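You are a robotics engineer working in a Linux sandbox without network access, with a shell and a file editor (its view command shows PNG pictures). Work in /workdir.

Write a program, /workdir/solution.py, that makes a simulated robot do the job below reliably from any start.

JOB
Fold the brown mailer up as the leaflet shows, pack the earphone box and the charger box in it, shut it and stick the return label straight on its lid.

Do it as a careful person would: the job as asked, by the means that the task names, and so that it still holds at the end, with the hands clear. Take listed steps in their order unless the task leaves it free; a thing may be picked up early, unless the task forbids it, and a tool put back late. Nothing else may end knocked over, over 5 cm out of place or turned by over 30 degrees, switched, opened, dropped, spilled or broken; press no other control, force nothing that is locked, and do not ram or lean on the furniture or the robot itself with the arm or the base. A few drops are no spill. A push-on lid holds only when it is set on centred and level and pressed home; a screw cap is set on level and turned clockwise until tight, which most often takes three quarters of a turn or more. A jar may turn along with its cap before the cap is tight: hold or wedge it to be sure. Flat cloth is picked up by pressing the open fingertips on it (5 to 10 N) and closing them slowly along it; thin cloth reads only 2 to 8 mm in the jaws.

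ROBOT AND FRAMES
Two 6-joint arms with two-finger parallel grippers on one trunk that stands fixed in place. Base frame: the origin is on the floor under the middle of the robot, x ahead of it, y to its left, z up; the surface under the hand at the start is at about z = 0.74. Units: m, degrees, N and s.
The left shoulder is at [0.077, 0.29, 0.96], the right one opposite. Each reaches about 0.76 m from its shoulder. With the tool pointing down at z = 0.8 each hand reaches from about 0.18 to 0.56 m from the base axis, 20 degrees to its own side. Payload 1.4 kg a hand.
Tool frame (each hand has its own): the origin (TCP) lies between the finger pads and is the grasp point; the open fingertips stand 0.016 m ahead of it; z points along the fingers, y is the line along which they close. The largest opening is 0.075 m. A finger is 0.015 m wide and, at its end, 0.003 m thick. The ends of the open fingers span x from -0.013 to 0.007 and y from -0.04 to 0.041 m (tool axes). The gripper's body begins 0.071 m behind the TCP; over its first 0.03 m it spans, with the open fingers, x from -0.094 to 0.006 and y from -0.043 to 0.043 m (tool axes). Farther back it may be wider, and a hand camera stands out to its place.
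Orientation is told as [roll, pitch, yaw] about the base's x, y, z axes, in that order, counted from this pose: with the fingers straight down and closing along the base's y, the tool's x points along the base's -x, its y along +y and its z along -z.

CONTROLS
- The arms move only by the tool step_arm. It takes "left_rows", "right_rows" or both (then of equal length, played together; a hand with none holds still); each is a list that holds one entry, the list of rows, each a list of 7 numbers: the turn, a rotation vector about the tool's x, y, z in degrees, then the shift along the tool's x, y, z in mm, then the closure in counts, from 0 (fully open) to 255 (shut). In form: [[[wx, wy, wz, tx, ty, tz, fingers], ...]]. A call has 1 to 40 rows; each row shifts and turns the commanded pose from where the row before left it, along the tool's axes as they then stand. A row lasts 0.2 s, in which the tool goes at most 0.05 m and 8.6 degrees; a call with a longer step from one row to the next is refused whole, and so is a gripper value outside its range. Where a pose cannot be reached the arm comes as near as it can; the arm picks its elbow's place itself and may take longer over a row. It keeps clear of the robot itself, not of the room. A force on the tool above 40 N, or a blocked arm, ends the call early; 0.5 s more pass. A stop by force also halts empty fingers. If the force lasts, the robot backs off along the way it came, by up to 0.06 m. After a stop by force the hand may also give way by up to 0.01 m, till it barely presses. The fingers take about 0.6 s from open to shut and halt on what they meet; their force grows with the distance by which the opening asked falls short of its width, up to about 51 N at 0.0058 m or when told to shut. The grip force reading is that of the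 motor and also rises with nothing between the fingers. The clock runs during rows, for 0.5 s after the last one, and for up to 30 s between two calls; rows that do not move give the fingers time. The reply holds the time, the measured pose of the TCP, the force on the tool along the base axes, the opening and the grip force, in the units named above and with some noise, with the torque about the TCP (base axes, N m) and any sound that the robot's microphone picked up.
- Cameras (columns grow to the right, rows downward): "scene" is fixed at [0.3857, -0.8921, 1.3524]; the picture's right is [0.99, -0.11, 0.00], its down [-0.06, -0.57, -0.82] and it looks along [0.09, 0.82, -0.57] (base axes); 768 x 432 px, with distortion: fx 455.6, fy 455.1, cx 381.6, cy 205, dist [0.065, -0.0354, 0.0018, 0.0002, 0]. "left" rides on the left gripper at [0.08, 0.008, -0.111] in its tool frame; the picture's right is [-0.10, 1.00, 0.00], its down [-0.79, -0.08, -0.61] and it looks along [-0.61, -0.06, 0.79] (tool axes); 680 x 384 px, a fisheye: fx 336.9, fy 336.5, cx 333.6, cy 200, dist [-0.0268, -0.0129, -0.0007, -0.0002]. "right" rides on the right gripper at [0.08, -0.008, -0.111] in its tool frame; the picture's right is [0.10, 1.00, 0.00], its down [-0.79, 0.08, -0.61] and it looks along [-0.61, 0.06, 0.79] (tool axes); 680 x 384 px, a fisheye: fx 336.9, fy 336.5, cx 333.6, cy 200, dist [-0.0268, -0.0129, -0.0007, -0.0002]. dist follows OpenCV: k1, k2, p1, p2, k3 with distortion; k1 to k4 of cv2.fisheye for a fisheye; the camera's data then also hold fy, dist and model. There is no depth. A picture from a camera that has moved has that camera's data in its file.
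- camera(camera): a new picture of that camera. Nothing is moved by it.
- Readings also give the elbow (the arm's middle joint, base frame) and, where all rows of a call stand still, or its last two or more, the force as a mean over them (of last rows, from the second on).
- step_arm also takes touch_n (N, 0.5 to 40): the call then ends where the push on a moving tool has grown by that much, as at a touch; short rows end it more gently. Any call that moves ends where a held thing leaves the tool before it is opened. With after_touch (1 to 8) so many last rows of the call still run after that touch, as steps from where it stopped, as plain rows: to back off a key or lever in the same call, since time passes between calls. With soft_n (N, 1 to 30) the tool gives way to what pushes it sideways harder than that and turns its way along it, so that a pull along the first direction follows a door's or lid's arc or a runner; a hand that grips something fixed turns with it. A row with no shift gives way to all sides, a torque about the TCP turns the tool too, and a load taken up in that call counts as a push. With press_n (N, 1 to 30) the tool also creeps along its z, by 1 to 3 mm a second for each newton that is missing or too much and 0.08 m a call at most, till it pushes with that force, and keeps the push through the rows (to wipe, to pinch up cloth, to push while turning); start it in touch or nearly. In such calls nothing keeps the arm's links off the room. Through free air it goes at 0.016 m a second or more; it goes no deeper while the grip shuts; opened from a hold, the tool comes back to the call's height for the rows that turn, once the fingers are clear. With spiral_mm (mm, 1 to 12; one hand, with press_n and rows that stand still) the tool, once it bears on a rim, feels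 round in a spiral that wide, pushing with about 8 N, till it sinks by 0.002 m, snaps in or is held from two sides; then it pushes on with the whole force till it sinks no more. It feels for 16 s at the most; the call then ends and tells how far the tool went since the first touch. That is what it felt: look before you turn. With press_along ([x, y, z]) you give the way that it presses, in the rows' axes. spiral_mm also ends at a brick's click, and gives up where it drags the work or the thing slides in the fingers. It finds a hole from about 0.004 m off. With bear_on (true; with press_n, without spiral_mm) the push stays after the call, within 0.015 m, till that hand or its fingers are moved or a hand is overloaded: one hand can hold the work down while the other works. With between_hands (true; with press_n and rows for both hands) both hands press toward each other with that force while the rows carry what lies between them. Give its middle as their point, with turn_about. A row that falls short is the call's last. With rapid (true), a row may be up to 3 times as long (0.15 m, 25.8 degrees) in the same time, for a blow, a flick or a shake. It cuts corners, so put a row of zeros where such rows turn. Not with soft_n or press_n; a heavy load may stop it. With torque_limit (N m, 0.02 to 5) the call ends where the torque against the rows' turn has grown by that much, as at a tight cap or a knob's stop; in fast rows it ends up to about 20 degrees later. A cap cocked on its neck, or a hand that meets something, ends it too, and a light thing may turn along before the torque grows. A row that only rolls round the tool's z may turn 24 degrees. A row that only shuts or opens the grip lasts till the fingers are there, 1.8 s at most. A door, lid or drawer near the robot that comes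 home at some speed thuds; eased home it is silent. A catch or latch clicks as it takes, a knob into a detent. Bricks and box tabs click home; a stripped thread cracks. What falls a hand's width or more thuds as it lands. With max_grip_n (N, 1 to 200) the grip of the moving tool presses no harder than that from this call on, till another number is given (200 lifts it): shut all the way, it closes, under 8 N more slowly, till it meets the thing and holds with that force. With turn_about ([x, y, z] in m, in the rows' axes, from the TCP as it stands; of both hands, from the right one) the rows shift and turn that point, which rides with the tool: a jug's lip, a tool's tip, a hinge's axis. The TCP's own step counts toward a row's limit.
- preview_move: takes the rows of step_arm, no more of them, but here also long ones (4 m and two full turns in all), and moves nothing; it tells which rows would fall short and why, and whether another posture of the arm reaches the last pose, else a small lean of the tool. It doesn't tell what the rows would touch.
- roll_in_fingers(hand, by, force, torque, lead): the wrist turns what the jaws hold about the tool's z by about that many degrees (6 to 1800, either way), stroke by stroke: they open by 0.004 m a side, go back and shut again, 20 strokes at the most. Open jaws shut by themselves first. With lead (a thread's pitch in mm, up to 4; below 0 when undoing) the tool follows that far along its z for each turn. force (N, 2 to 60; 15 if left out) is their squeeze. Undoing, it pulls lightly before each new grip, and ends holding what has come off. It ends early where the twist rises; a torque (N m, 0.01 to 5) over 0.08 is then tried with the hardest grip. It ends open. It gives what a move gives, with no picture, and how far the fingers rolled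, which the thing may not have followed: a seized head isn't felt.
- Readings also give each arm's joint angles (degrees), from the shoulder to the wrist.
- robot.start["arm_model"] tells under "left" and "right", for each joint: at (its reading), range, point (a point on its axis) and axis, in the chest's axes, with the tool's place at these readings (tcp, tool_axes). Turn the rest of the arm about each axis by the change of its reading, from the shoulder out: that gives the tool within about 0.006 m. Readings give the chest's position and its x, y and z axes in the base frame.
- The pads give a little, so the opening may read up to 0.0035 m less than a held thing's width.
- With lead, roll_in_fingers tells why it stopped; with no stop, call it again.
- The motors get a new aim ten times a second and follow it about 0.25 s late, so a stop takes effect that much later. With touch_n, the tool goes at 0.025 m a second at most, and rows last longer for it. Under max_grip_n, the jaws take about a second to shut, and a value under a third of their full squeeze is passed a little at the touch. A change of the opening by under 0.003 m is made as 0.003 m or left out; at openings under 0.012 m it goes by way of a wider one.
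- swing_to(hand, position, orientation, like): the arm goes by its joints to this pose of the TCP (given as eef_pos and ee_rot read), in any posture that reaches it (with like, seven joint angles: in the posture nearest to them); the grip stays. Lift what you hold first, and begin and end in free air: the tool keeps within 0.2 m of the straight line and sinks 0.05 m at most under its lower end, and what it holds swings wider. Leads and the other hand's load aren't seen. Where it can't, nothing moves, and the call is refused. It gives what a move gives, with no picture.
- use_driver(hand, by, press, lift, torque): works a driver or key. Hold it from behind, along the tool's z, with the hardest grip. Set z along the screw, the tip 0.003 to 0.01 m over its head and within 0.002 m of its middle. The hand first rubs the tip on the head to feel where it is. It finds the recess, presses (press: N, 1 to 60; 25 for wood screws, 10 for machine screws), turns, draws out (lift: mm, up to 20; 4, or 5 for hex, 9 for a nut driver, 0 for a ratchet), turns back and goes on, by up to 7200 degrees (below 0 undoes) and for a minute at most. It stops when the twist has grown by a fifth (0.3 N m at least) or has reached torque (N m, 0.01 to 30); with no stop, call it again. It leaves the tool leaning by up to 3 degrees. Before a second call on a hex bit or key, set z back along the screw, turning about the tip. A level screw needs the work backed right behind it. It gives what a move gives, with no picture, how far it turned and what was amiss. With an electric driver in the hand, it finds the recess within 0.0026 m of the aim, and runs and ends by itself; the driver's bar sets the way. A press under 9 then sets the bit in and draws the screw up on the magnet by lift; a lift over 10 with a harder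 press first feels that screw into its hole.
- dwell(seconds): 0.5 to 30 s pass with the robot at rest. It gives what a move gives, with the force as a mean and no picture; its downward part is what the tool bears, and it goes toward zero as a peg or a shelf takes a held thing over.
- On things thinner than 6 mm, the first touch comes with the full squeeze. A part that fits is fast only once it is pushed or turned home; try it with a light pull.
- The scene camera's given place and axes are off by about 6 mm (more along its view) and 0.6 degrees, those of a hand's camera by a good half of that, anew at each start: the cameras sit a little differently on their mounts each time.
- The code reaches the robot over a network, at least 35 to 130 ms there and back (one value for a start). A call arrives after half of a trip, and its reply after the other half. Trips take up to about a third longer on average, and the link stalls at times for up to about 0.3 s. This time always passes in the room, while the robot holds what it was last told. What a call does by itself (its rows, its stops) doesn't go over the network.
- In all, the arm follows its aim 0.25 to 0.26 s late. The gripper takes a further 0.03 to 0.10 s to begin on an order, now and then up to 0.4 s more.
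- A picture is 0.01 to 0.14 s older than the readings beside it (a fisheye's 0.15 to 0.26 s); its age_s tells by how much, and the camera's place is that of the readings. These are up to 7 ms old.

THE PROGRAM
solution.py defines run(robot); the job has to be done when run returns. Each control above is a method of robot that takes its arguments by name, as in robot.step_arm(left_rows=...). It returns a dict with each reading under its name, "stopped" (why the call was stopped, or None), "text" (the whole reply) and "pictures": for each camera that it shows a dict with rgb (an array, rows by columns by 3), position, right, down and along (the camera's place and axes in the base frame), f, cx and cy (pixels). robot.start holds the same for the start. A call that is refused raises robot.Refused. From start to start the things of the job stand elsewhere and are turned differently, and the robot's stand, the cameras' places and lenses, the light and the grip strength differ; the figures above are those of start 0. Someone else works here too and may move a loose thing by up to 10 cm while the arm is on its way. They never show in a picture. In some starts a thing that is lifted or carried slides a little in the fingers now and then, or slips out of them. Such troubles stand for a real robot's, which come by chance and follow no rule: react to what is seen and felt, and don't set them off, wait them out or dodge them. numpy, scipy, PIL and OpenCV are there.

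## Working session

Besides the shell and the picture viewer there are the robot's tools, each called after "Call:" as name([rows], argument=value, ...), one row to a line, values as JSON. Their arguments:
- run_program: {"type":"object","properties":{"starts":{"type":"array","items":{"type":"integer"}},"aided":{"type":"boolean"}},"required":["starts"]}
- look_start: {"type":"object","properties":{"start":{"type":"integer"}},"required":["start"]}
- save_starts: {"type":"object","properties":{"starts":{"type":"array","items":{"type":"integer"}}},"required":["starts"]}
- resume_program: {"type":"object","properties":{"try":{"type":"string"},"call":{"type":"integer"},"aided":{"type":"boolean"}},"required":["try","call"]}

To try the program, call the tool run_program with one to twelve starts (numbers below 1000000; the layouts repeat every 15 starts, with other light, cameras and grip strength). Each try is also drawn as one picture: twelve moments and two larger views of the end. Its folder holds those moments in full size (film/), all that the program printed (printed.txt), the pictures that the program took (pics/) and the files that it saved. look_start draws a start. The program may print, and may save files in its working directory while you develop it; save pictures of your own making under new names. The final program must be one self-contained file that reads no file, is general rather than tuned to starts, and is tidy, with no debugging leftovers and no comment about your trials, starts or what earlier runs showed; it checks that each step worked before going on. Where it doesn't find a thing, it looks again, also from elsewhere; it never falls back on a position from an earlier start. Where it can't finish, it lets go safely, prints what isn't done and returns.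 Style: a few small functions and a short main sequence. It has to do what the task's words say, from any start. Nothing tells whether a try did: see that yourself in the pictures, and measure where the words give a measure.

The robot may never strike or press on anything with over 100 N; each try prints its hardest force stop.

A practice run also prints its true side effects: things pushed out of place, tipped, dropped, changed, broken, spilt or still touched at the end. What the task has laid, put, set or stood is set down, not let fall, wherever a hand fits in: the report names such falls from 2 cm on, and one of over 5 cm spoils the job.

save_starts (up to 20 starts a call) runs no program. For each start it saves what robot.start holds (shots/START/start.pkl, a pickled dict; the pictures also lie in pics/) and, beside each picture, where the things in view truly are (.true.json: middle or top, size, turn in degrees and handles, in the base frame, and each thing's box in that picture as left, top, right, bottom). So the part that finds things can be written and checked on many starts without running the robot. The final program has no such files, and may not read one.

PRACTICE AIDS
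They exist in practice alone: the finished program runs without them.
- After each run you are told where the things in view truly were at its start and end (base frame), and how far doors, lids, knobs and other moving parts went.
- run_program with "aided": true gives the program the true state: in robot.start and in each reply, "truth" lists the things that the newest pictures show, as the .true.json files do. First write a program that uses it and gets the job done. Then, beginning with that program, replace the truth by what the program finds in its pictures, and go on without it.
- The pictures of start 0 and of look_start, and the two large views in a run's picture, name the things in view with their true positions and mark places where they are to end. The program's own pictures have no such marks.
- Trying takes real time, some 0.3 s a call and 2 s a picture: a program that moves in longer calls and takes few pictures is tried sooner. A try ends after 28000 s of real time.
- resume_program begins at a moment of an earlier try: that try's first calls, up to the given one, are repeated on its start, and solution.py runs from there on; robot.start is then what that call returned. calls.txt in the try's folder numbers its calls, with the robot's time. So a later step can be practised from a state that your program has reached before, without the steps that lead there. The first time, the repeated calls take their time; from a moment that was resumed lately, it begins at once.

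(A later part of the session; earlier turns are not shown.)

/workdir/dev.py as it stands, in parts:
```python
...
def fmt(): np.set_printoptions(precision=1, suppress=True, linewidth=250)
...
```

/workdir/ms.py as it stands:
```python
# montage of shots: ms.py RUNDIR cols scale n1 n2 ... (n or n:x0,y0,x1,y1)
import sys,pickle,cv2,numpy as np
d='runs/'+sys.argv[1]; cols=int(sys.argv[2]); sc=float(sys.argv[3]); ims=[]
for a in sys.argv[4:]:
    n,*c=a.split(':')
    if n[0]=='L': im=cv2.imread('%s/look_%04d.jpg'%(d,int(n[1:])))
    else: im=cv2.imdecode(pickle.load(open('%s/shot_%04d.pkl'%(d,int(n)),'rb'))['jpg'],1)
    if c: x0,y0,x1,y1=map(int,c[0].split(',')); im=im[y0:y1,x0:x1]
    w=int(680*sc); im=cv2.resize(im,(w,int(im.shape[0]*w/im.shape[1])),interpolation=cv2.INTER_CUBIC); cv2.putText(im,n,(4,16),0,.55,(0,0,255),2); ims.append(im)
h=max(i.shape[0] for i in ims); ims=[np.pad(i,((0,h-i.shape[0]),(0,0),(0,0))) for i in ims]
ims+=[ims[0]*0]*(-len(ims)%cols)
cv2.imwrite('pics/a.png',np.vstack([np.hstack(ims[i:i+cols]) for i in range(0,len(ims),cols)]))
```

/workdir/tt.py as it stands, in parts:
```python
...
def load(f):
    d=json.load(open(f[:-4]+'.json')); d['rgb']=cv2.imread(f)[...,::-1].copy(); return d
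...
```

```bash
cd /workdir; sed -n 345,660p ops.py
```

```text
        costs = grasp_cost(job, name, ends, PACKING)
        things[name] = ends[costs.argmin()]
        job.note('pack', name, costs ** .5, things[name][:2, 3] / MM, round(heading(things[name])))  #dev
        if costs.min() > HARD:
            park(job, name, np.zeros((0, 3)))
        elif take_box(job, hand, name, PACKING):
            break
    require(job.carried, f'the {name} could not be taken')
    job.go(hand, on_box(hand, things[name], PACKING, 15))
    travel(job, *[on_box(hand, hand.box, PACKING, 100, 0, x, y) for y in (-22, -5)], speed=28)
    job.sight(hand, hand.stay(), loose={'lid': 3})
    slot = hand.box @ pose(p=hand.flip @ (x, 8, 0) * MM)
    score, seen = find_at(job, hand, name, 97)
    slip = inv(hand.now @ inv(on_box(hand, np.eye(4), PACKING, 100)[0])) @ seen
    job.note('in hand', name, '%.2f' % score, slip[:3, 3] / MM, '%.1f' % wrap(heading(slip), 180), job.whereis(name), job.where())  #dev
    require(hand.opening > .03, f'the {name} has slipped out')
    if score > SURE[name]:
        slot = slot @ pose(p=(0, np.clip(-slip[1, 3], -.006, .004), 0))
    require(set_down(job, hand, name, lambda z, down: on_box(hand, slot, PACKING, z, down), 3), f'the {name} has slipped out')
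    score, seen = find_at(job, hand, name, 3)
    middle = (inv(hand.box) @ seen)[:2, 3] / MM
    job.note('packed', name, '%.2f' % score, middle, job.whereis(name), job.where())  #dev
    require(score > .3 and (np.abs(middle) < (70, 45)).all(), f'the {name} does not lie in the mailer')
    job.go(hand, on_box(hand, hand.box, PACKING, 115, 0, x, -20))
    job.done.add(name)


# ---------------------------------------------------------------- shutting

def fork(hand, x, y, z, push=(0, 0, 0), opening=55):
    """The waypoint of the front finger of a hand that reaches in from the side."""
    return hand.at(x, y, z, 90, 70, finger=-opening / 2, push=push)


def hold_lid(job, hand):
    """Pinches the upright lid from the side, unless the hand does so already."""
    if hand.grip != SHUT:
        job.sight(hand, hand.at(200, 20, 160, 60, 45), fork(hand, 160, 29, 130), loose={'lid': 3}, grip=counts(55))
        job.go(hand, fork(hand, 140, 29, 116), fork(hand, 58, 29, 116), max_grip_n=200)
        job.go(hand, *[fork(hand, 58, 55, 116, opening=3)] * 4, grip=SHUT)
    require(hand.opening > MM, 'the lid is not held')


def on_flap(hand, angle, load=0., out=0):
    u, n = arc(angle)
    up, forward = 49 * u - 3 * n
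    return fork(hand, 55 + out, 56.5 - forward + np.interp(angle, [30, 90], [4, 0]), 178.5 + up, (0, -load * (n[1] + .15), load * n[0]))


def fold_flap(job):
    holder, hand = job.hands
    if strayed(job):
        bring_round(job)
    hold_lid(job, holder)
    job.sight(hand, hand.at(200, 0, 170, 70, 40), loose={'lid': 3}, grip=counts(55))
    job.go(hand, fork(hand, 160, 20, 200))
    job.look(hand, {'lid': 3})
    job.go(hand, on_flap(hand, -25, out=70), on_flap(hand, -25), on_flap(hand, -5), max_grip_n=200)
    job.insist(hand, [on_flap(hand, a, np.interp(a, [0, 20], [1, 5])) for a in (5, 15, 25, 40, 55, 70, 85, 100, 113, 125, 134)], holder)
    job.ang('flap', ('right',))  #dev
    job.relax()
    job.move({hand: [on_flap(hand, a, f, out) for a, f, out in ((125, 2, 0), (110, 1, 0), (90, 0, 0), (65, 0, 0), (65, 0, 60))], holder: [holder.stay()]})
    job.sight(hand, fork(hand, 170, 30, 150), loose={'lid': 3, 'flap': (66, 40, 10)})
    require(job.angles['flap'] > 48, 'the flap does not stay folded')


def on_wing(hand, angle, load=0., up=0):
    u, n = arc(angle)
    x, forward = 42 * u - 3 * n
    return fork(hand, 86 + x, 56.5 - forward + np.interp(angle, [30, 90], [4, 0]), 116 + up, (load * n[0], -load * n[1], 0))


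def fold_wing(job, hand, holder):
    """Sweeps a wing round and pinches it flat on the lid, so that it stands square when it has sprung back."""
    job.go(hand, on_wing(hand, -25, up=65), on_wing(hand, -25), on_wing(hand, -5), grip=counts(55), max_grip_n=200)
    job.insist(hand, [on_wing(hand, a, np.interp(a, [0, 20], [1, 4])) for a in (5, 15, 30, 45, 60, 75, 90, 105, 120, 132, 132)], holder)
    job.go(hand, *[fork(hand, 57, 36, 116, (-2, 2, 0), 30)] * 2, grip=counts(30))
    job.relax()
    hand.grip = SHUT
    job.move({hand: [fork(hand, 57, 53, 116, opening=6)] * 4, holder: [holder.stay()]})
    job.tell(hand, 'flat'); job.ang('flat', (hand.side,))  #dev
    require(4 < hand.opening / MM < 8, f'the {hand.side} wing is not folded flat')
    job.angles[hand.side + ' wing'] = 172


def fold_wings(job):
    left, right = job.hands
    hold_lid(job, left)
    job.sight(right, fork(right, 170, 30, 150), loose={'lid': 3, 'flap': 6}, grip=counts(55))
    fold_wing(job, right, left)
    job.go(left, fork(left, 58, 36, 116, opening=40), fork(left, 150, 36, 125, opening=40), grip=counts(40))
    job.sight(left, fork(left, 170, 30, 150), loose={'lid': 3})
    fold_wing(job, left, right)
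    for hand in (right, left):
        job.go(hand, *[fork(hand, 57, 36, 116, opening=30)] * 2, grip=counts(30), max_grip_n=200)
        job.go(hand, *[on_wing(hand, a) for a in (132, 120, 105, 90, 75)], fork(hand, 140, 15, 125), grip=counts(55), speed=12)
        job.angles[hand.side + ' wing'] = 100
    job.sight(left, left.at(200, 0, 160, 90, 45), loose={'lid': 3, 'flap': 10, 'left wing': 8, 'right wing': 8}, grip=OPEN)


def on_corner(hand, lid, flap, spare=0, down=0, up=0):
    """The waypoint and the opening of a hand with one fingertip on the flap and one on the lid's back, or spare mm short of it."""
    (u, n), (v, m), roll = arc(lid), arc(lid + flap), max(-8, lid + flap / 2 - 90)
    front = 110 * u + 34 * v - 1.5 * m
    opening = (front @ n + 1.5) / np.cos(np.radians(roll - lid)) + spare
    return hand.at(8, 56.5 - front[1], 68.5 + front[0] + up, 90, 20, finger=-opening / 2, push=(0, 0, -down), roll=roll), opening


def on_top(hand, lid, down=0, roll=0, opening=60):
    """The waypoint of the rear fingertip on the lid."""
    u, n = arc(lid)
    up, forward = 77 * u - 1.5 * n
    return hand.at(8, 56.5 - forward, 68.5 + up, 90, 20, finger=opening / 2, push=(0, 0, -down), roll=roll)


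def lead_flap(job):
    """Pushes the flap down on the wings, and tips the lid over with both between the fingers till the flap is behind the front wall."""
    watcher, hand = job.hands
    job.sight(hand, hand.at(150, 20, 200, 90, 50), hand.at(100, 20, 230, 90, 40), loose={'lid': 3, 'flap': 5}, grip=counts(50))
    job.go(hand, hand.at(30, 50, 240, 90, 20), max_grip_n=200)
    job.look(hand, {'lid': 3, 'flap': 3})
    start, rest = job.angles['lid'], job.angles['flap']

    def press(lid, flap, **how):
        lid = max(start, lid)
        return on_corner(hand, lid, flap, 50 - on_corner(hand, lid, flap)[1], **how)[0]

    def tip_over(lids):
        for lid in lids:
            waypoint, opening = on_corner(hand, max(start, lid), 115, down=np.interp(lid, [14, 45], [6, 3.5]))
            job.go(hand, waypoint, waypoint, grip=counts(opening))
            job.tell(hand, 'corner %.0f' % lid, -opening / 2); job.ang('', ('left',))  #dev

    job.go(hand, *[press(0, rest, up=up) for up in (35, 10, 3)])
    job.go(hand, *[press(a, b, down=f) for a, b, f in ((0, rest, .5), (3, 80, 2.5), (5, 92, 4), (6, 102, 5), (7, 110, 6), (7, 110, 6))], speed=8)
    tip_over((8, 17, 26, 36, 46))
    job.angles.update(lid=max(start, 46), flap=112)
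    require(job.watch(watcher, {'lid': 8, 'flap': 8}) and job.angles['flap'] > 104, 'the flap is not held in')
    tip_over(np.array([54, 61, 68]) + np.clip(46 - job.angles['lid'], -5, 12))
    job.go(hand, on_top(hand, 70, 4, 22, 44), grip=counts(44))
    job.go(hand, on_top(hand, 72, 4, 8, 52), grip=counts(52))
    job.angles.update(lid=72, flap=100)


def shut_lid(job):
    """Leads the flap in and presses the lid home."""
    watcher, hand = job.hands
    job.sight(watcher, watcher.at(200, 0, 160, 90, 45), loose={'lid': (0, 20, 40, 60, 80), 'flap': (65, 95)}, grip=OPEN)
    if job.angles['lid'] < 62:
        lead_flap(job)
    else:
        job.sight(hand, hand.at(150, 20, 180, 90, 40), loose={'lid': 3}, grip=counts(60))
        job.go(hand, *[raised(on_top(hand, job.angles['lid']), up) for up in (60, 20, 5)])
    job.ang('pushed', ('left',))  #dev
    job.go(hand, *[on_top(hand, lid, down) for lid, down in ((76, 4), (82, 5), (87, 7), (90, 10), (90, 14), (90, 14))], grip=counts(60), speed=12)
    job.tell(hand, 'home', 30)  #dev
    home = hand.tip(30)[2] < 74
    let_go(job, hand)
    job.angles.update({'flap': 88, 'left wing': 90, 'right wing': 90})
    job.sight(hand, hand.at(170, 0, 150, 80, 40), loose={'lid': (91, 72, 54, 36)})
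    job.ang('shut', ('left',))  #dev
    require(home and job.angles['lid'] > 78, 'the lid does not stay shut')
    job.angles['lid'] = 91


# ---------------------------------------------------------------- the label
PEELING = ((-32, 85), (-36, 100), (-40, 120), (-45, 145), (-60, 175))
LAYING = ((-20, 130), (-22, 115), (-26, 100), (-30, 85), (-30, 78), (-30, 78))


def on_label(grasp, place, pitch, y, z, down=0, opening=0):
    """The waypoint of a pinch on the label's near end; with an opening, that of the finger on its printed face.

    The grasp is the hand, the side on which its camera lies, and its slant in the plane of the label."""
    hand, side, slant = grasp
    return hand.at(6 * side, y, z, 90 * side, slant * side, -pitch * side, side * opening / 2, (0, 0, -down), box=place)


def label_spot(hand):
    return hand.box @ pose(p=(.02, .002, 0))


def label_grasp(job):
    """The grasp and the pitch that best reach both the label and the lid."""
    def cost(option):
        (hand, _, slant), pitch = grasp, _ = option
        taking = np.array([on_label(grasp, job.site.things['label'], pitch, *p)[0] for p in ((-70, 140), (-55, 75), (-29, 75), *PEELING)])
        laying = np.array([on_label(grasp, label_spot(hand), *p)[0] for p in ((45, -20, 185), (45, -30, 78), (-8, -30, 70), (-8, -13, 110))])
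        points = spread(taking, hand_points(30))
        clear = np.minimum(job.site.clearance(points, feeder=False), outside(job.box, points, *STANDING[0]))
        return lack(hand.room(taking), 14) + lack(hand.room(laying), 14) + lack(clear.ravel(), 15) + abs(pitch - 55) + slant

    best = min([((hand, side, slant), pitch) for hand in job.hands[::-1] for side in (1, -1) for slant in (0, 12, 24) for pitch in (35, 45, 55, 65)], key=cost)
    job.note('label grasp', best[0][0].side, best[0][1:], best[1], 'cost %.0f' % cost(best) ** .5)  #dev
    return best


def take_label(job):
    """Pinches the label's free end and peels it off the feeder."""
    def at(y, z):
        return on_label(job.grasp, job.site.things['label'], pitch, y, z)

    job.grasp, pitch = label_grasp(job)
    hand = job.grasp[0]
    job.move({h: [raised(h.stay(), 50), h.home()] for h in job.hands}, **FAST)
    job.go(hand, at(-90, 200), at(-70, 140), grip=counts(30), max_grip_n=200, **FAST)
    if find_again(job, hand, 'label') is None:
        job.go(hand, raised(hand.stay(), 60), hand.home(), **FAST)
        search(job, 'label')
        raise Failed('the label has moved')
    job.go(hand, at(-62, 85), at(-55, 75), speed=15)
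    job.insist(hand, [at(y, 75) for y in (-55, -55, -42, -29, -29)], speed=8)
    job.tell(hand, 'at label'); job.note(apply(inv(job.site.things['label']) @ hand.now, (0, 0, .016)) / MM)  #dev
    job.go(hand, *[at(-29, 75)] * 4, grip=SHUT, max_grip_n=15)
    job.relax()
    job.go(hand, *[at(y, z) for y, z in PEELING], speed=8)
    require(find_again(job, hand, 'label') is None, 'the label has stayed on the feeder')


def stick_label(job):
    """Lays the label on the lid, and pins it with one finger while the other lets go of its glue."""
    def at(*how):
        return on_label(job.grasp, label_spot(hand), *how)

    hand = job.grasp[0]
    job.go(hand, at(45, -20, 185), grip=SHUT, speed=20)
    job.sight(hand, at(45, -20, 150))
    job.go(hand, *[at(45, y, z) for y, z in LAYING], speed=8)
    job.go(hand, *[at(pitch, -30, z, f) for pitch, z, f in ((25, 75, 0), (5, 72, 0), (-8, 70, 2), (-8, 70, 5))], speed=8, spin=4)
    job.ang('pinned', (hand.side,)); job.note(job.whereis('label'), job.where())  #dev
    for opening in (10, 25, 45, 52):
        job.go(hand, *[at(-8, -30 + opening / 3, 70, 5, opening)] * 2, grip=counts(opening), max_grip_n=200)
    job.go(hand, *[at(-8, -13, z, 0, 52) for z in (70, 110)], speed=15)


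def smooth_label(job):
    """Strokes the label down from its middle to its ends, and sees that it lies straight."""
    def at(z, down=0):
        return hand.at(0, 0, z, 90, 15, push=(0, 0, -down), box=label_spot(hand))

    hand = job.right
    job.go(job.left, job.left.lifted(150), job.left.home(), **FAST)
    job.sight(hand, hand.lifted(150), hand.at(90, 0, 150, 90, 20), grip=OPEN)
    job.note(job.whereis('label'), job.where())  #dev
    job.go(hand, *[at(z, f) for z, f in ((120, 0), (85, 0), (75, 0), (70, 2), (70, 6))], grip=counts(8), speed=20)
    for opening in (25, 45, 60, 72):
        job.go(hand, at(70, 6), grip=counts(opening))
    job.sight(hand, at(70), at(100), hand.at(90, 0, 150, 90, 20))
    picture, spot = job.view(hand), label_spot(hand)
    score, seen = find({**picture, 'pose': pose(p=(0, 0, 6 * MM)) @ picture['pose']}, 'stuck label', (spot[:2, 3] - .06, spot[:2, 3] + .06))
    job.note('stuck %.2f' % score, (inv(spot) @ seen)[:2, 3] / MM, '%.1f' % heading(inv(spot) @ seen), job.whereis('label'), job.where())  #dev
    job.go(hand, hand.home(), **FAST)
    require(score > .5 and abs(wrap(heading(inv(spot) @ seen), 180)) < 8, 'the label does not lie straight on the lid')


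# ---------------------------------------------------------------- laying the work out
BEARING = np.r_[rectangle(186, 113), [(-205, 37, 0), (-205, -37, 0), (150, 37, 0), (150, -37, 0), (111, 56, 0)]] * MM
CLOSING = on_table(.385, -.06, -98)
SIDE_SPOTS = np.array([(side * x, y, 0) for side in (-1, 1) for x, y in ((215, -10), (190, -10), (155, -30))]) * MM
FLAT_SPOTS = np.array([(0, y, 0) for y in (-90, 0, 90, 180, 265)] + [(side * x, y, 0) for side in (-1, 1) for x, y in ((190, 0), (125, 0), (60, 180), (60, -90))]) * MM


def wall_work(job):
    """The main waypoints, hand by hand, of folding the front wall, the back wall and the ears."""
    right = job.right
    return ([(hand, [on_side(hand, 90), on_side(hand, 3)]) for hand in job.hands]
            + [(right, [prying(right, wall, 45, beyond=6), prying(right, wall, down=14), prying(right, wall, 0, 48)]) for wall in PRIES]
            + [(right, [on_wall(right, wall, 16, out=10)] + [on_wall(right, wall, a) for a in (50, 90, 120, 150)]) for wall in PRIES]
            + [(hand, [on_ear(hand, end, EARS[end][0][0], out=40 * (end == 'back'), up=40)] + [on_ear(hand, end, a) for a, *_ in EARS[end][::2]])
               for hand in job.hands for end in EARS])


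def side_work(job):
    """The main waypoints of folding the side walls."""
    return ([(job.right, [on_front(job.right, 93)]), (job.right, [on_lid(job.right, 84), tilted(job.right, on_lid(job.right, 84), 4, 45)])]
            + [(hand, [rising(hand, 9, 11, out=35), rising(hand, 42, 18), rising(hand, 90, 18, opening=64), astride(hand, 55, 64, 45),
                       astride(hand, 20, 9), astride(hand, 20, 9, down=13)]) for hand in job.hands])


def closing_work(job):
    """The main waypoints of packing, shutting and labelling."""
    left, right = job.hands
    return ([(left, [astride(left, 32, 9), astride(left, 110, 24, 10)]),
             (left, [on_box(left, left.box, PACKING, z, 0, x, y) for x in SLOTS.values() for z, y in ((100, -22), (6, 8))]),
             (right, [on_flap(right, -25, out=70)] + [on_flap(right, a) for a in (-25, 55, 134)]),
             (right, [on_corner(right, lid, flap)[0] for lid, flap in ((0, 65), (8, 115), (70, 115))] + [on_top(right, 90)])]
            + [(hand, [fork(hand, 160, 29, 130), on_wing(hand, -25), on_wing(hand, 90), fork(hand, 57, 53, 116, opening=6)]) for hand in job.hands])


def clear_way(job, points, mailer):
    """Parks the small boxes that lie in the way of these points."""
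    low = points[points[:, 2] < TABLE + .035] * (1, 1, 0) + (0, 0, TABLE)
    for name in sorted(BOXES, key=lambda name: -job.site.things[name][1, 3]):
        gap = job.site.clearance(low, [name], False, False).min()
        job.note('gap', name, round(gap))  #dev
        if gap < 12:
            park(job, name, low, mailer)
    travel(job, job.left.home())


def lay_out(job):
    """Clears the small boxes away and slides the blank to where both hands reach all its creases."""
    walls, sides, base = wall_work(job), side_work(job), RIM[np.abs(RIM[:, 1]) < .06][::2]
    target, _ = best_pose(job, walls, RIM[::2], BEARING, on_table(.39, -.17, -92))
    second, _ = best_pose(job, sides, base, BEARING[:4], target)
    third, _ = best_pose(job, closing_work(job), BEARING[:4], BEARING[:4], CLOSING)
    path = slide_path(job, target)
    clear_way(job, np.r_[spread(path, RIM[::2])[2:].reshape(-1, 3), apply(target, swept(walls)), apply(second, np.r_[swept(sides), base]), apply(third, RIM[OWNER == 0])], third)
    job.sight(job.right, job.right.over(apply(job.box, (0, .05, 0)), 170))
    slide(job, slide_path(job, target), FLAT_SPOTS)
```

```bash
cd /workdir; cut -c1-220 runs/080_start228/log.txt | tail -32; echo; cut -c1-220 runs/080_start232/log.txt | tail -50
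```

```text
look 115 r  78 0.88 d [-19.5   7.6   3. ] box [ 396. -198.] -141 true [ 399. -193.] -140.0 
  116 spots [-190.    0.   60.  180.] cost 3
  119 stroke to [ 374.1 -251.6] -104
look 121 r  98 0.86 d [-13.5   9.   -1.9] box [ 379. -233.] -117 true [ 382. -226.] -117.0 
  122 spots [-190.    0.  125.    0.] cost 0
  125 stroke to [ 370. -260.] -95
look 127 r  97 0.75 d [-1.2 -3.2 -2.3] box [ 376. -258.] -100 true [ 378. -249.] -99.0 
  128 stroke to [ 370. -260.] -95
look 130 r  100 0.77 d [-2.9 -5.6  0.2] box [ 373. -263.] -94 true [ 375. -253.] -94.0 
== DONE lay the blank out (cpu 12) resume at 131 t 191.7
look 134 l  277 0.98 d [-4.8 -1.6 -0.7] box [ 374. -258.] -94 true [ 375. -253.] -94.0 
look 138 r  118 0.64 d [-1.8 -0.4 -0.2] box [ 374. -259.] -94 true [ 375. -253.] -94.0 
look 141 r  117 0.62 d [-2.1 -0.3 -0.4] box [ 374. -260.] -95 true [ 375. -253.] -94.0 
  144 dip 3.1 on edge -1.06 26 [108.4 121.9  -3.6] [108.8  57.9  -0.8] [-1.6  1.2 23.1]
  145 dip 3.4 on edge -0.46 26 [108.4 122.3  -3.8] [108.7  58.4  -0.9] [-0.3 -2.1 25.4]
edge     146 r tip [108.4 120.9  -3.7] goal [111.  118.   -0.6] F [ 0.2 -1.7 23.9] op 59.2
  NOTE 147 220.6 ['stopped in row 6 (right hand): the held thing left the tool; the commanded pose is now the measured one']
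  NOTE 148 223.3 ['stopped in row 8 (right hand): the arm was blocked (hand on something outside); the commanded pose is now the measured one']
!! FAILED 148 a move was stopped ['pry:76', 'go:143', 'move:37', 'move:133']
  ANG failed 151 ([0.377, -0.255, 0.742], -94.0, 0) 
== failure resume at 148 t 223.3
look 162 l  271 0.92 d [1.  0.6 0.1] box [ 372. -260.] -95 true [ 375. -254.] -95.0 
DESYNC   165 r tip [109.8  83.8  36.1] goal [111.   91.2  46.1] F [0.3 0.  0.8] op 74.9
look 167 r  114 0.66 d [1.5 0.1 2.2] box [ 376. -261.] -95 true [ 376. -255.] -95.0 
look 170 r  115 0.61 d [-0.1  0.1  0.7] box [ 375. -261.] -95 true [ 376. -255.] -95.0 
  173 dip 3.1 on edge -0.73 26 [108.3 121.6  -3.5] [108.5  57.6  -0.7] [ 1.5  1.3 23.7]
edge     174 r tip [108.3 120.3  -3.5] goal [111.  119.7  -0.4] F [ 0.4  2.1 23.6] op 62.5
  NOTE 175 272.7 ['stopped in row 10 (right hand): the arm was blocked; the commanded pose is now the measured one']
!! FAILED 175 a move was stopped ['pry:76', 'go:143', 'move:37', 'move:133']
  ANG failed 178 ([0.376, -0.257, 0.742], -95.0, 0) back=49 Rbacke=5
== failure resume at 175 t 272.7
GAVE UP crease the back wall a move was stopped

  118 stroke to [ 360. -200.] -90
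look 120 r  126 0.95 d [ 1.4  2.1 -0.4] box [ 360. -199.] -90 true [ 370. -200.] -91.0 
== DONE lay the blank out (cpu 12) resume at 121 t 177.6
look 124 l  247 0.88 d [-0.3 -3.7 -2.7] box [ 364. -198.] -90 true [ 370. -200.] -91.0 
look 128 r  116 0.59 d [1.6 4.1 0.3] box [ 359. -198.] -90 true [ 370. -200.] -91.0 
look 131 r  123 0.64 d [-0.1 -0.8 -0.6] box [ 359. -198.] -90 true [ 370. -200.] -91.0 
  134 dip 3.1 on edge 0.42 26 [107.5 122.1  -3.2] [107.7  58.2  -0.6] [ 1.6 -3.1 23.1]
  135 dip 2.8 on edge -0.81 26 [108.  121.9  -3.2] [108.1  57.9  -0.8] [ 0.9  1.3 22.7]
  136 dip 2.9 on edge -0.24 26 [107.9 122.   -3.3] [108.   58.   -0.7] [ 0.6 -2.3 23. ]
edge     137 r tip [108.  120.8  -3.3] goal [111.  119.   -0.2] F [ 1.1 -1.9 23.1] op 61.2
top      138 r tip [108.6  94.5  44.9] goal [110.9  99.4  48.8] F [-0.9 -2.2 21.3] op 60.1
look 144 r  145 0.65 d [-0.4 -0.2 -1. ] box [ 361. -199.] -90 true [ 370. -200.] -91.0 back 18(17)
== DONE crease the back wall (cpu 1) resume at 143 t 215.2
look 147 r  56 0.48 d [ 5.5  0.7 -1.4] box [ 361. -196.] -91 true [ 370. -200.] -91.0 
look 150 r  52 0.57 d [-2.3 -1.4 -0.3] box [ 362. -196.] -90 true [ 370. -200.] -91.0 
  153 dip 3.8 on edge -0.84 21 [  43.6 -125.2   -3.2] [ 43.7 -58.8   0.9] [-0.4 -1.4 19.1]
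  154 dip 4.0 on edge -0.82 21 [  42.7 -125.4   -3.1] [ 42.6 -59.    1. ] [ 1.5  0.7 19.2]
  155 dip 4.1 on edge -0.76 21 [  42.8 -125.2   -3.1] [ 42.8 -58.9   1.1] [-0.7  2.1 18.4]
  156 dip 4.3 on edge -0.72 21 [  42.8 -125.2   -3.1] [ 42.8 -58.9   1.1] [ 0.6  0.9 17.5]
edge     157 r tip [  42.8 -125.8   -3.3] goal [  45.  -123.2   -2. ] F [-0.7  0.  17.8] op 67.3
top      158 r tip [ 44.1 -87.7  29.5] goal [ 45.  -95.   42.4] F [ 1.3  0.9 12.5] op 44.3
look 164 r  154 0.71 d [-2.9  2.4  2.2] box [ 361. -199.] -90 true [ 370. -200.] -91.0 front 12(?)
== DONE crease the front wall (cpu 1) resume at 163 t 244.4
look 167 r  100 0.61 d [ 5.1  0.1 -0.3] box [ 361. -195.] -90 true [ 370. -200.] -91.0 front 11(9)
bite     168 r tip [ -18.6 -119.2    4.3] goal [ -20.  -122.2    1.4] F [ 0.6 -6.5  5.3] op 74.9
over 31 7.1 176 r tip [-20.4   4.1  17.3] goal [-20.   -5.2  26.5] F [ 0.2  0.1 28.4] op 74.5
  ANG  177 ([0.387, -0.2, 0.741], -87.0, 0) back=17 front=159 Lfronte=-61 Rfronte=-61
look 181 r  124 0.58 d [ -4.7 -28.    1.1] box [ 380. -197.] -86 true [ 387. -200.] -87.0 front 92(92) Rfronte -37(-36) Lfronte -30(-36)
look 184 r  134 0.61 d [-1.1  0.7 -0.1] box [ 380. -198.] -86 true [ 387. -200.] -87.0 front 92(92) Rfronte -36(-36) Lfronte -30(-36)
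== DONE stand the front wall up (cpu 2) resume at 183 t 272.5
look 187 r  86 0.61 d [-0.3 -0.8 -0.7] box [ 379. -200.] -86 true [ 387. -200.] -87.0 back 16(?)
  IK SHORT 188 3.7 [('r', array([-7., 74., 26., 62., 61., -2.]))]
look 192 r  52 0.58 d [ 0.4 -3.7  1.5] box [ 379. -200.] -85 true [ 387. -200.] -87.0 back 16(17)
  IK SHORT 193 23.2 [('r', array([-7., 84., 14., 66., 61., -3.]))]
bite     193 r tip [ 92.1 223.1  28.4] goal [ 89.9 219.   28.7] F [0.2 0.7 1.6] op 0.0
over 13 0.0 195 r tip [ 63.  -11.4   3.4] goal [45.   8.7 32.6] F [1.  0.8 2.6] op 0.0
  ANG  196 ([0.378, -0.2, 0.741], -89.0, 0) back=13 front=92 Lfronte=-35 Rfronte=-35
  IK SHORT 197 3.9 [('r', array([ -9.,  50.,  43.,  87.,  59., -12.]))]
look 200 r  104 0.59 d [ 4.3 22.2  1. ] box [ 368. -195.] -88 true [ 378. -200.] -89.0 back 78(?) lid 0(?) front 91(?)
look 203 r  141 0.59 d [-2.9 -0.8 -1. ] box [ 368. -198.] -88 true [ 378. -200.] -89.0 back 13(?) lid -0(?) front 94(?)
!! FAILED 203 the back wall does not stand ['fold_back:137', 'require:85']
  ANG failed 206 ([0.378, -0.2, 0.742], -89.0, 0) 
== failure resume at 202 t 303.7
  217 second guess (50, np.float64(0.16666666666666666)) (22, np.float64(0.06376811594202898)) [ 423.3 -228.3] -61.62537276968145
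look 217 l BAD 50 0.17 d [-0.7 -0.9 -0. ] box [ 368. -198.] -88 true [ 380. -199.] -89.0 
!! FAILED 217 the mailer is not to be seen ['fold_back:131', 'hold:21', 'sight:238']
  ANG failed 220 ([0.38, -0.199, 0.755], -89.0, 14) 
== failure resume at 216 t 327.7
  231 anew 0.63 [ 390. -210.] -82 true [ 380. -199.] -89.0
GAVE UP stand the back wall up the mailer is not to be seen
```

```bash
cd /workdir; cut -c1-230 runs/080_start223/log.txt | sed -n '75,140p'
```

```text
look 198 r  150 0.82 d [-1.5  0.1 -0.5] box [ 338. -202.] -90 true [ 344. -200.] -91.0 back 78(?) front 93(?)
  ANG ear 201 ([0.344, -0.2, 0.742], -91.0, 0) back=68 Lbacke=-7 Rbacke=156
  ANG ear 205  front=82 Lfronte=-33 Rbacke=80 Rfronte=171
look 209 r  162 0.79 d [3.5 1.9 0.4] box [ 336. -199.] -90 true [ 344. -200.] -91.0 back 67(?) front 83(?) Rfronte 80(88) Rbacke 80(80)
  ANG ears 210  Rfronte=88
== DONE turn the right ears in (cpu 1) resume at 208 t 309.1
look 213 r  198 0.76 d [ 0.2 -0.9  0. ] box [ 337. -198.] -90 true [ 344. -200.] -91.0 
look 218 l  107 0.82 d [ 1.3 -0.8  0.5] box [ 336. -199.] -91 true [ 344. -200.] -91.0 back 68(?) front 81(?)
  ANG ear 221 ([0.352, -0.198, 0.742], -93.0, 0) back=60 Lbacke=135
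  ANG ear 225  front=78 Lbacke=69 Lfronte=172
look 229 l  139 0.83 d [ -0.5 -16.4   1.3] box [ 344. -200.] -93 true [ 352. -198.] -93.0 back 58(?) front 80(?) Lfronte 80(89) Lbacke 82(69)
  ANG ears 230  Lfronte=89
== DONE turn the left ears in (cpu 1) resume at 228 t 345.1
  232 best pose [ 440. -220.] -110 cost 1 now 45 room 13 @9 clear 17 support 81 free 71
  233 spots [-215.  -10.  155.  -30.] cost 0
  236 stroke to [ 440. -220.] -110
look 238 r  96 0.65 d [ 1.1 -6.1 -1. ] box [ 409. -208.] -98 true [ 412. -206.] -98.0 
  239 spots [-215.  -10.  155.  -30.] cost 0
  242 stroke to [ 440. -220.] -110
look 244 r  96 0.61 d [ 1.5 -0.3  0.3] box [ 420. -208.] -102 true [ 423. -207.] -101.0 
  245 spots [-215.  -10.  155.  -30.] cost 0
  248 stroke to [ 440. -220.] -110
look 250 r  101 0.64 d [-2.3 -0.5  0. ] box [ 427. -215.] -105 true [ 430. -212.] -104.0 
  251 stroke to [ 440. -220.] -110
look 253 r  108 0.64 d [3.5 0.2 0.1] box [ 433. -213.] -107 true [ 438. -211.] -107.0 
  254 stroke to [ 440. -220.] -110
look 256 r  105 0.64 d [-3.3 -0.4 -0.1] box [ 437. -221.] -109 true [ 441. -218.] -109.0 
look 261 r  103 0.64 d [3.3 9.4 0.3] box [ 428. -216.] -109 true [ 440. -218.] -109.0 back 62(66) front 84(78)
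look 268 r  363 0.71 d [ 8.7 12.8  1.2] box [ 420. -204.] -109 true [ 433. -215.] -109.0 back 62(67) front 91(90)
pinch    270 r tip [ 76.1  69.8 134.2] goal [ 77.   70.4 134.9] F [-0.2  2.4 -0.1] op 2.2
look 273 l  138 0.68 d [ 3.2  3.  -0.2] box [ 414. -205.] -109 true [ 423. -206.] -109.0 back 81(82)
  ANG tilt 275 ([0.427, -0.212, 0.783], -109.0, 17) back=68 lid=-0
  NOTE 277 420.3 ['stopped in row 4 (left hand): the force on the tool passed its limit at 40 N (the readings are from after the stop); the commanded pose is now the measured one']
!! FAILED 277 a move was stopped ['fold_left_side:288', 'raise_side:232', 'move:37', 'move:133']
  ANG failed 280 ([0.421, -0.211, 0.757], -109.0, 14) back=70
== failure resume at 277 t 420.3
  IK SHORT 287 2.7 [('r', array([-26.,  31.,  72.,  87.,  37., -96.]))]
  289 best pose [ 440. -220.] -110 cost 1 now 28 room 13 @9 clear 17 support 81 free 71
  290 spots [-215.  -10.  155.  -30.] cost 0
  293 stroke to [ 440. -220.] -110
look 295 r  101 0.64 d [-6.8  8.5 -1.8] box [ 429. -221.] -111 true [ 435. -218.] -111.0 
  296 stroke to [ 440. -220.] -110
look 298 r  97 0.62 d [ 4.1 -0.7  0.5] box [ 440. -216.] -110 true [ 446. -215.] -110.0 
look 303 r  154 0.68 d [2.7 0.7 1.6] box [ 438. -215.] -110 true [ 445. -215.] -110.0 back 64(66) front 91(90)
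look 311 r  283 0.67 d [-0.7  6.9 -3.2] box [ 435. -213.] -110 true [ 444. -216.] -110.0 back 63(66) front 92(90)
pinch    313 r tip [ 75.4  75.1 141.1] goal [ 77.   70.4 134.9] F [0.9 3.2 0. ] op 2.2
look 316 l  131 0.70 d [-1.4 -0.7  2. ] box [ 435. -212.] -110 true [ 444. -211.] -110.0 back 82(83)
  ANG tilt 318 ([0.443, -0.218, 0.779], -110.0, 16) back=68 lid=2
half     321 l tip [169.    1.1 102.4] goal [169.4  -6.2  86.7] F [ 1.  -0.9 -0.2] op 0.0
  ANG  322 ([0.442, -0.217, 0.742], -111.0, 0) back=80 Lbacke=74 Linner=11 Louter=40 Ltop=12 lid=6
span     324 l tip [98.8 -6.7 60.3] goal [95.  -6.1 54.9] F [ 3.1 -3.3  1.1] op 63.9
  ANG  325 ([0.441, -0.215, 0.742], -111.0, 0) front=90 Lbacke=90 Linner=13 Louter=90 Ltop=33
astride  330 l tip [89.3 -4.6 50.9] goal [95. -6. 42.] F [ 3.5 -5.5  2.8] op 50.0
  ANG  331 ([0.441, -0.215, 0.741], -111.0, 0) back=86 Ltop=99 lid=7
astride  334 l tip [94.2  3.3 36.3] goal [95. -6. 20.] F [-1.4  1.6  1.3] op 23.8
  ANG  335 ([0.442, -0.214, 0.741], -111.0, 0) Linner=57
squeeze  337 l tip [92.9  4.3 37.9] goal [95.5 -6.  22. ] F [ 0.3 -1.1 -0.3] op 10.0
  ANG  338 ([0.442, -0.214, 0.742], -111.0, 0) Linner=107 Ltop=70
press    340 l tip [93.2  1.  33.2] goal [95.5 -6.  20. ] F [-2.7  1.2 13.8] op 9.9
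  ANG  341 ([0.442, -0.214, 0.741], -111.0, 0) 
  NOTE 342 506.3 ['stopped in row 3 (left hand): the arm was blocked; the commanded pose is now the measured one']
!! FAILED 342 a move was stopped ['fold_left_side:290', 'latch_side:252', 'go:143', 'move:37', 'move:133']
  ANG failed 345 ([0.443, -0.214, 0.742], -111.0, 0) Linner=109
== failure resume at 342 t 506.3
GAVE UP fold the left side a move was stopped
```

```bash
cd /workdir; cut -c1-200 runs/080_start224/log.txt | tail -22; grep "DONE\|NOTE\|SHORT\|DESYNC" runs/080_start224/log.txt | cut -c1-130
```

```text
  ANG pushed 475 ([0.41, -0.075, 0.741], -95.0, 0) flap=99 lid=78
home     476 r tip [ 14.2 -28.5  65.6] goal [  8.  -20.5  70. ] F [ 0.4 -0.2 16.4] op 59.5
look 480 r  172 0.79 d [-2.   8.9 -0.3] box [391. -81.] -96 true [405. -76.] -95.0 lid 87(91)
  ANG shut 481 ([0.405, -0.076, 0.741], -95.0, 0) lid=91
== DONE shut the lid (cpu 3) resume at 479 t 661.6
  481 label grasp right (1, 0) 55 cost 0
  485 find label 0.77 [664.  19.] -89 is [678.  36. 815.] yaw -88.0 tilt 0 z [0.814, 0.816]
at label 491 r tip [-119.3  233.3   79.1] goal [-119.7  231.9   78. ] F [ 0.1 -0.6  0.8] op 29.5
  491 [  0.1 -27.7  76.1]
  495 find label 0.16 [706. 111.] -90 is [642.  34. 885.] yaw -87.0 tilt 41 z [0.858, 0.913]
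== DONE take the label (cpu 1) resume at 494 t 684.9
look 499 r  125 0.91 d [-4.5 -0.6  0.4] box [391. -85.] -96 true [405. -76.] -95.0 
  ANG pinned 502 ([0.408, -0.074, 0.741], -96.0, 0) flap=88
  502 is [423. -95. 822.] yaw -95.0 tilt 2 z [0.807, 0.836] true [408. -74.] -96.0
== DONE stick the label on (cpu 0) resume at 507 t 704.0
look 511 r  115 0.76 d [ 3.   6.8 -2.5] box [388. -82.] -99 true [401. -74.] -97.0 
  511 is [402. -94. 809.] yaw -96.0 tilt 2 z [0.807, 0.81] true [401. -74.] -97.0
look 519 r  105 0.71 d [ -1.4 -20.9   0.6] box [405. -86.] -97 true [419. -77.] -95.0 
look 522 r  107 0.73 d [0.3 0.5 0.1] box [405. -86.] -97 true [419. -77.] -95.0 
  524 stuck 0.93 [2.  0.3] 3.3 is [420. -98. 809.] yaw -94.0 tilt 2 z [0.807, 0.81] true [419. -77.] -95.0
== DONE smooth the label (cpu 1) resume at 525 t 724.4
ALL DONE
== DONE find the blank (cpu 6) resume at 60 t 73.9
== DONE find the other things (cpu 3) resume at 78 t 98.6
== DONE lay the blank out (cpu 12) resume at 121 t 173.2
== DONE crease the back wall (cpu 1) resume at 141 t 208.2
== DONE crease the front wall (cpu 1) resume at 159 t 235.5
== DONE stand the front wall up (cpu 1) resume at 176 t 261.4
DESYNC   186 r tip [ 86.2 203.8  39.4] goal [ 90.  230.6  69. ] F [ -3.  -19.6  -0.6] op 0.0
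  IK SHORT 189 2.3 [('r', array([-6., 77., 33., 51., 58., -2.]))]
== DONE stand the back wall up (cpu 1) resume at 195 t 294.0
== DONE turn the right ears in (cpu 1) resume at 209 t 322.5
== DONE turn the left ears in (cpu 1) resume at 229 t 359.6
  NOTE 279 432.7 ['heard: click, click', 'stopped in row 2 (left hand): the held thing left the tool; the commanded pose is now th
  NOTE 280 433.7 ['stopped in row 1 (left hand): the held thing left the tool; the commanded pose is now the measured one']
== DONE fold the left side (cpu 5) resume at 289 t 445.5
  NOTE 315 474.3 ['heard: click, click']
== DONE fold the right side (cpu 1) resume at 319 t 479.9
== DONE bring the mailer round (cpu 3) resume at 327 t 493.4
== DONE pack the earphone box (cpu 2) resume at 349 t 522.3
== DONE pack the charger box (cpu 2) resume at 370 t 550.4
== DONE fold the flap (cpu 2) resume at 398 t 582.1
== DONE fold the wings (cpu 2) resume at 442 t 627.2
== DONE shut the lid (cpu 3) resume at 479 t 661.6
== DONE take the label (cpu 1) resume at 494 t 684.9
== DONE stick the label on (cpu 0) resume at 507 t 704.0
== DONE smooth the label (cpu 1) resume at 525 t 724.4
ALL DONE
```

View /workdir/runs/080_start224/film.png

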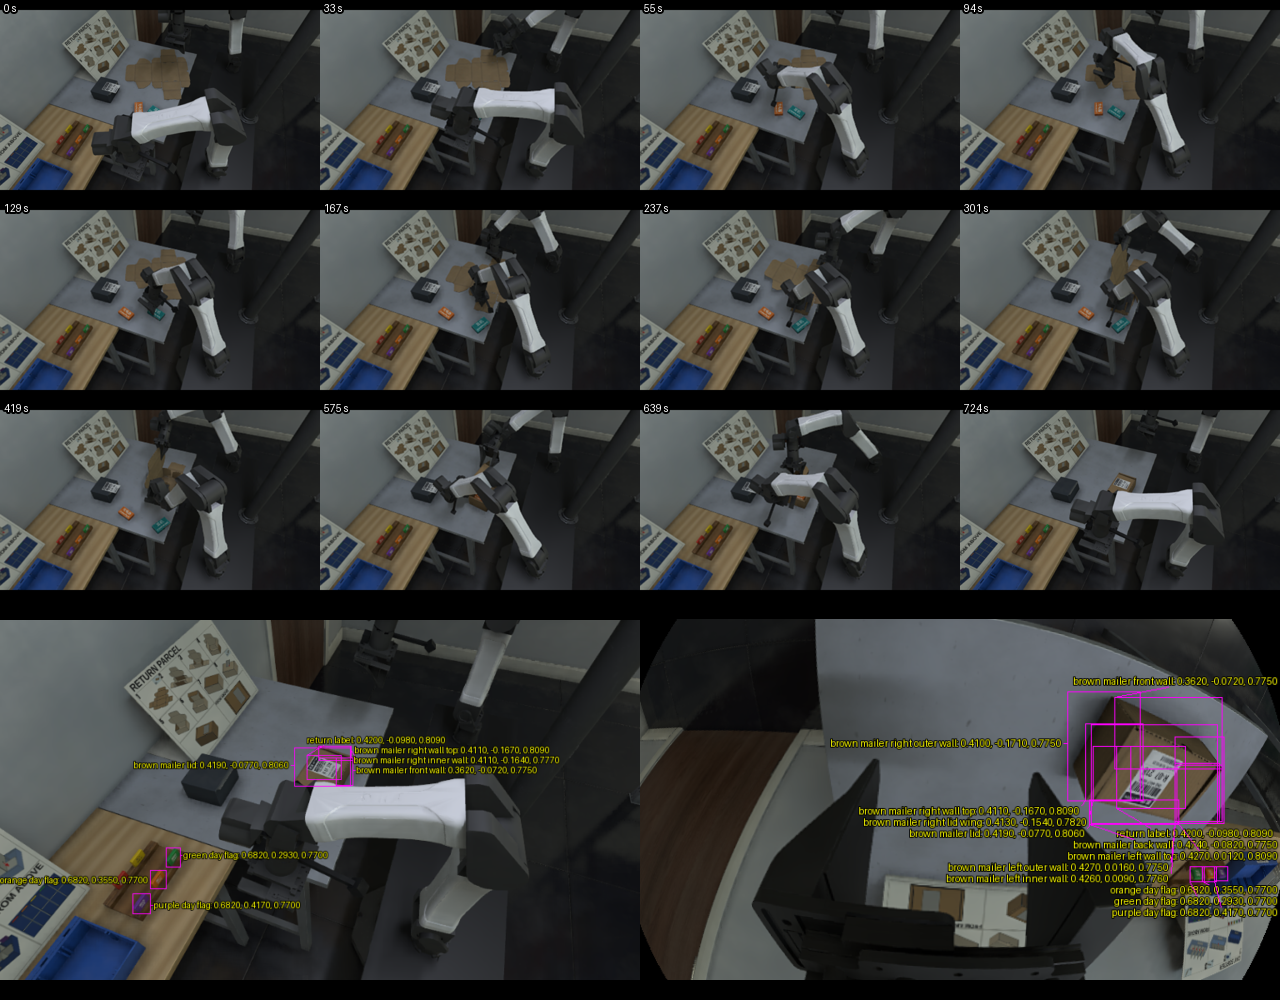

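```bash
cd /workdir; ls runs/080_start223 | head -8; sed -n '274,278p;315,325p' runs/080_start223/calls.txt | cut -c1-260; cat st.py | head -20; python3 ms.py runs/080_start223 2 0.9 275 279 318 322
```

```text
calls.txt
film
film.png
log.txt
look_0091.jpg
look_0096.jpg
look_0102.jpg
look_0105.jpg
274 417.7 s step_arm
275 417.8 s camera
276 419.0 s step_arm
277 420.3 s step_arm
278 420.4 s camera
315 477.8 s step_arm
316 477.8 s camera
317 480.0 s step_arm
318 480.1 s camera
319 481.2 s step_arm
320 483.2 s step_arm
321 485.2 s step_arm
322 485.3 s camera
323 487.4 s step_arm
324 488.5 s step_arm
325 488.6 s camera
# st.py run first last : dumped hand states
import sys
from dev import *
fmt()
def load(run,call):
    d=sorted(glob.glob('/workdir/runs/%s*'%run))[-1]
    t=[l.split()[1] for l in open(d+'/calls.txt') if l.split() and l.split()[0]==str(call)][0]
    T=os.path.getmtime(d+'/printed.txt')
    c=[f for f in glob.glob('/workdir/state/*.pkl') if abs(float(f.split('/')[-1].split('_')[0])-float(t))<.11 and os.path.getmtime(f)<T+5]
    for f in sorted(c,key=os.path.getmtime)[::-1]:
        s=pickle.load(open(f,'rb'))
        if s.calls==call: return s
if __name__=='__main__':
  for c in range(int(sys.argv[2]),int(sys.argv[3])+1):
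    s=load(sys.argv[1],c)
    if s:
        for h in (s.left,s.right):
            if h.side[0] in sys.argv[4]: print(c,h.side[0],h.tip(),h.tip(0,h.goal),np.degrees(h.q),np.degrees(h.wanted),h.force)Traceback (most recent call last):
  File "/workdir/ms.py", line 7, in <module>
    else: im=cv2.imdecode(pickle.load(open('%s/shot_%04d.pkl'%(d,int(n)),'rb'))['jpg'],1)
                                      ~~~~^^^^^^^^^^^^^^^^^^^^^^^^^^^^^^^^^^^^
FileNotFoundError: [Errno 2] No such file or directory: 'runs/runs/080_start223/shot_0275.pkl'
```

View /workdir/pics/a.png

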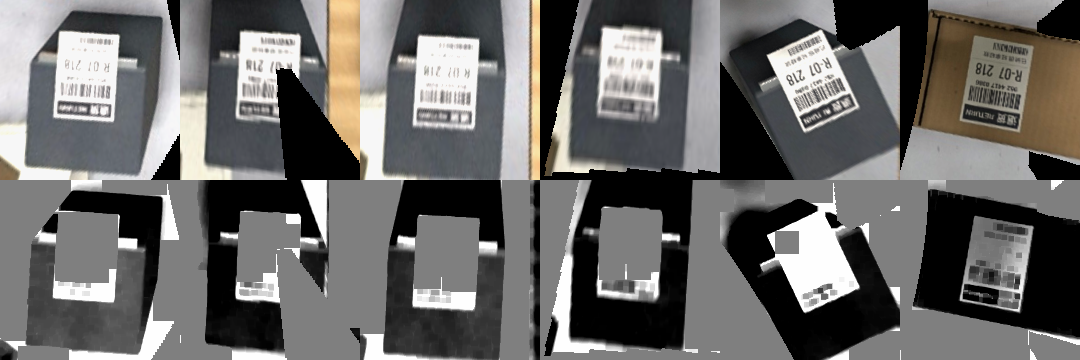

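```bash
cd /workdir; python3 ms.py 080_start223 2 0.9 275 279 318 322; python3 - <<'E'
from dev import *
fmt()
for f in ['runs/080_start223/state_0280.pkl','runs/080_start223/state_0345.pkl','runs/080_start228/state_0151.pkl','runs/080_start228/state_0178.pkl']:
    s=pickle.load(open(f,'rb'))
    print(f)
    for h in s.hands: print(h.side,h.tip(),np.degrees(h.q),np.degrees(h.offset),h.force,h.torque,h.opening)
print(np.degrees(s.left.range).T, np.degrees(s.right.range).T)
E
```

```text
runs/080_start223/state_0280.pkl
left [241.3  -0.6  23.3] [ 18.8  48.2 104.6 -19.4  56.1  30.9] [ 0.1 -0.5 -0.4  0.5  0.7  1.8] [ 2.3 -1.1 -1.1] [-0.  -0.  -0.1] 0.0
right [ 80.1  72.7 158.9] [-18.1  31.5  86.9  66.   35.8 -86.9] [ 0.4 -0.7 -0.4  0.5  0.8 -2. ] [-1.6  0.2 -0.5] [-0.1  0.  -0. ] 0.0022
runs/080_start223/state_0345.pkl
left [87.2  4.2 37.3] [ 49.   60.   60.8  23.1 104.4  22.9] [ 0.1 -0.5 -0.4  0.5  0.7  1.8] [0.2 0.7 1.9] [0.1 0.  0. ] 0.0099
right [ 80.   57.4 141.5] [-17.9  24.4 101.1  46.3  36.5 -82.5] [ 0.4 -0.7 -0.4  0.5  0.8 -2. ] [ 0.2 -0.2  0.4] [-0.1  0.  -0. ] 0.0022
runs/080_start228/state_0151.pkl
left [205.3  -2.2   2.3] [ 42.4  46.6  93.8  16.   65.9 -48.9] [-1.5 -0.2 -0.9  0.2 -4.3 -0.2] [0.7 1.8 5.8] [-0.  -0.1  0. ] 0.0745
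right [107.2  67.4   8.4] [ -3.1  31.9 152.7 -47.8  89.5 -87. ] [-0.9 -0.4 -0.9  0.1 -0.4 -1.7] [ 0.2 -0.2  0.6] [ 0. -0.  0.] 0.0
runs/080_start228/state_0178.pkl
left [209.8  -8.3   2.5] [ 42.8  46.2  93.8  17.7  67.  -49.5] [-1.5 -0.2 -0.9  0.2 -4.3 -0.2] [-0.8 -0.3  2.2] [-0.  -0.1  0. ] 0.0745
right [111.9  82.1  29. ] [ -3.   30.7 152.8 -51.6  91.3 -88. ] [-0.9 -0.4 -0.9  0.1 -0.4 -1.7] [ 0.6 -2.6  0.8] [ 0.1  0.1 -0. ] 0.0599
[[-148.  -88.    2.  -88.    2. -118.]
 [ 173.  118.  175.   88.  178.  118.]] [[-148.  -88.    2.  -88.    2. -118.]
 [ 173.  118.  175.   88.  178.  118.]]
```

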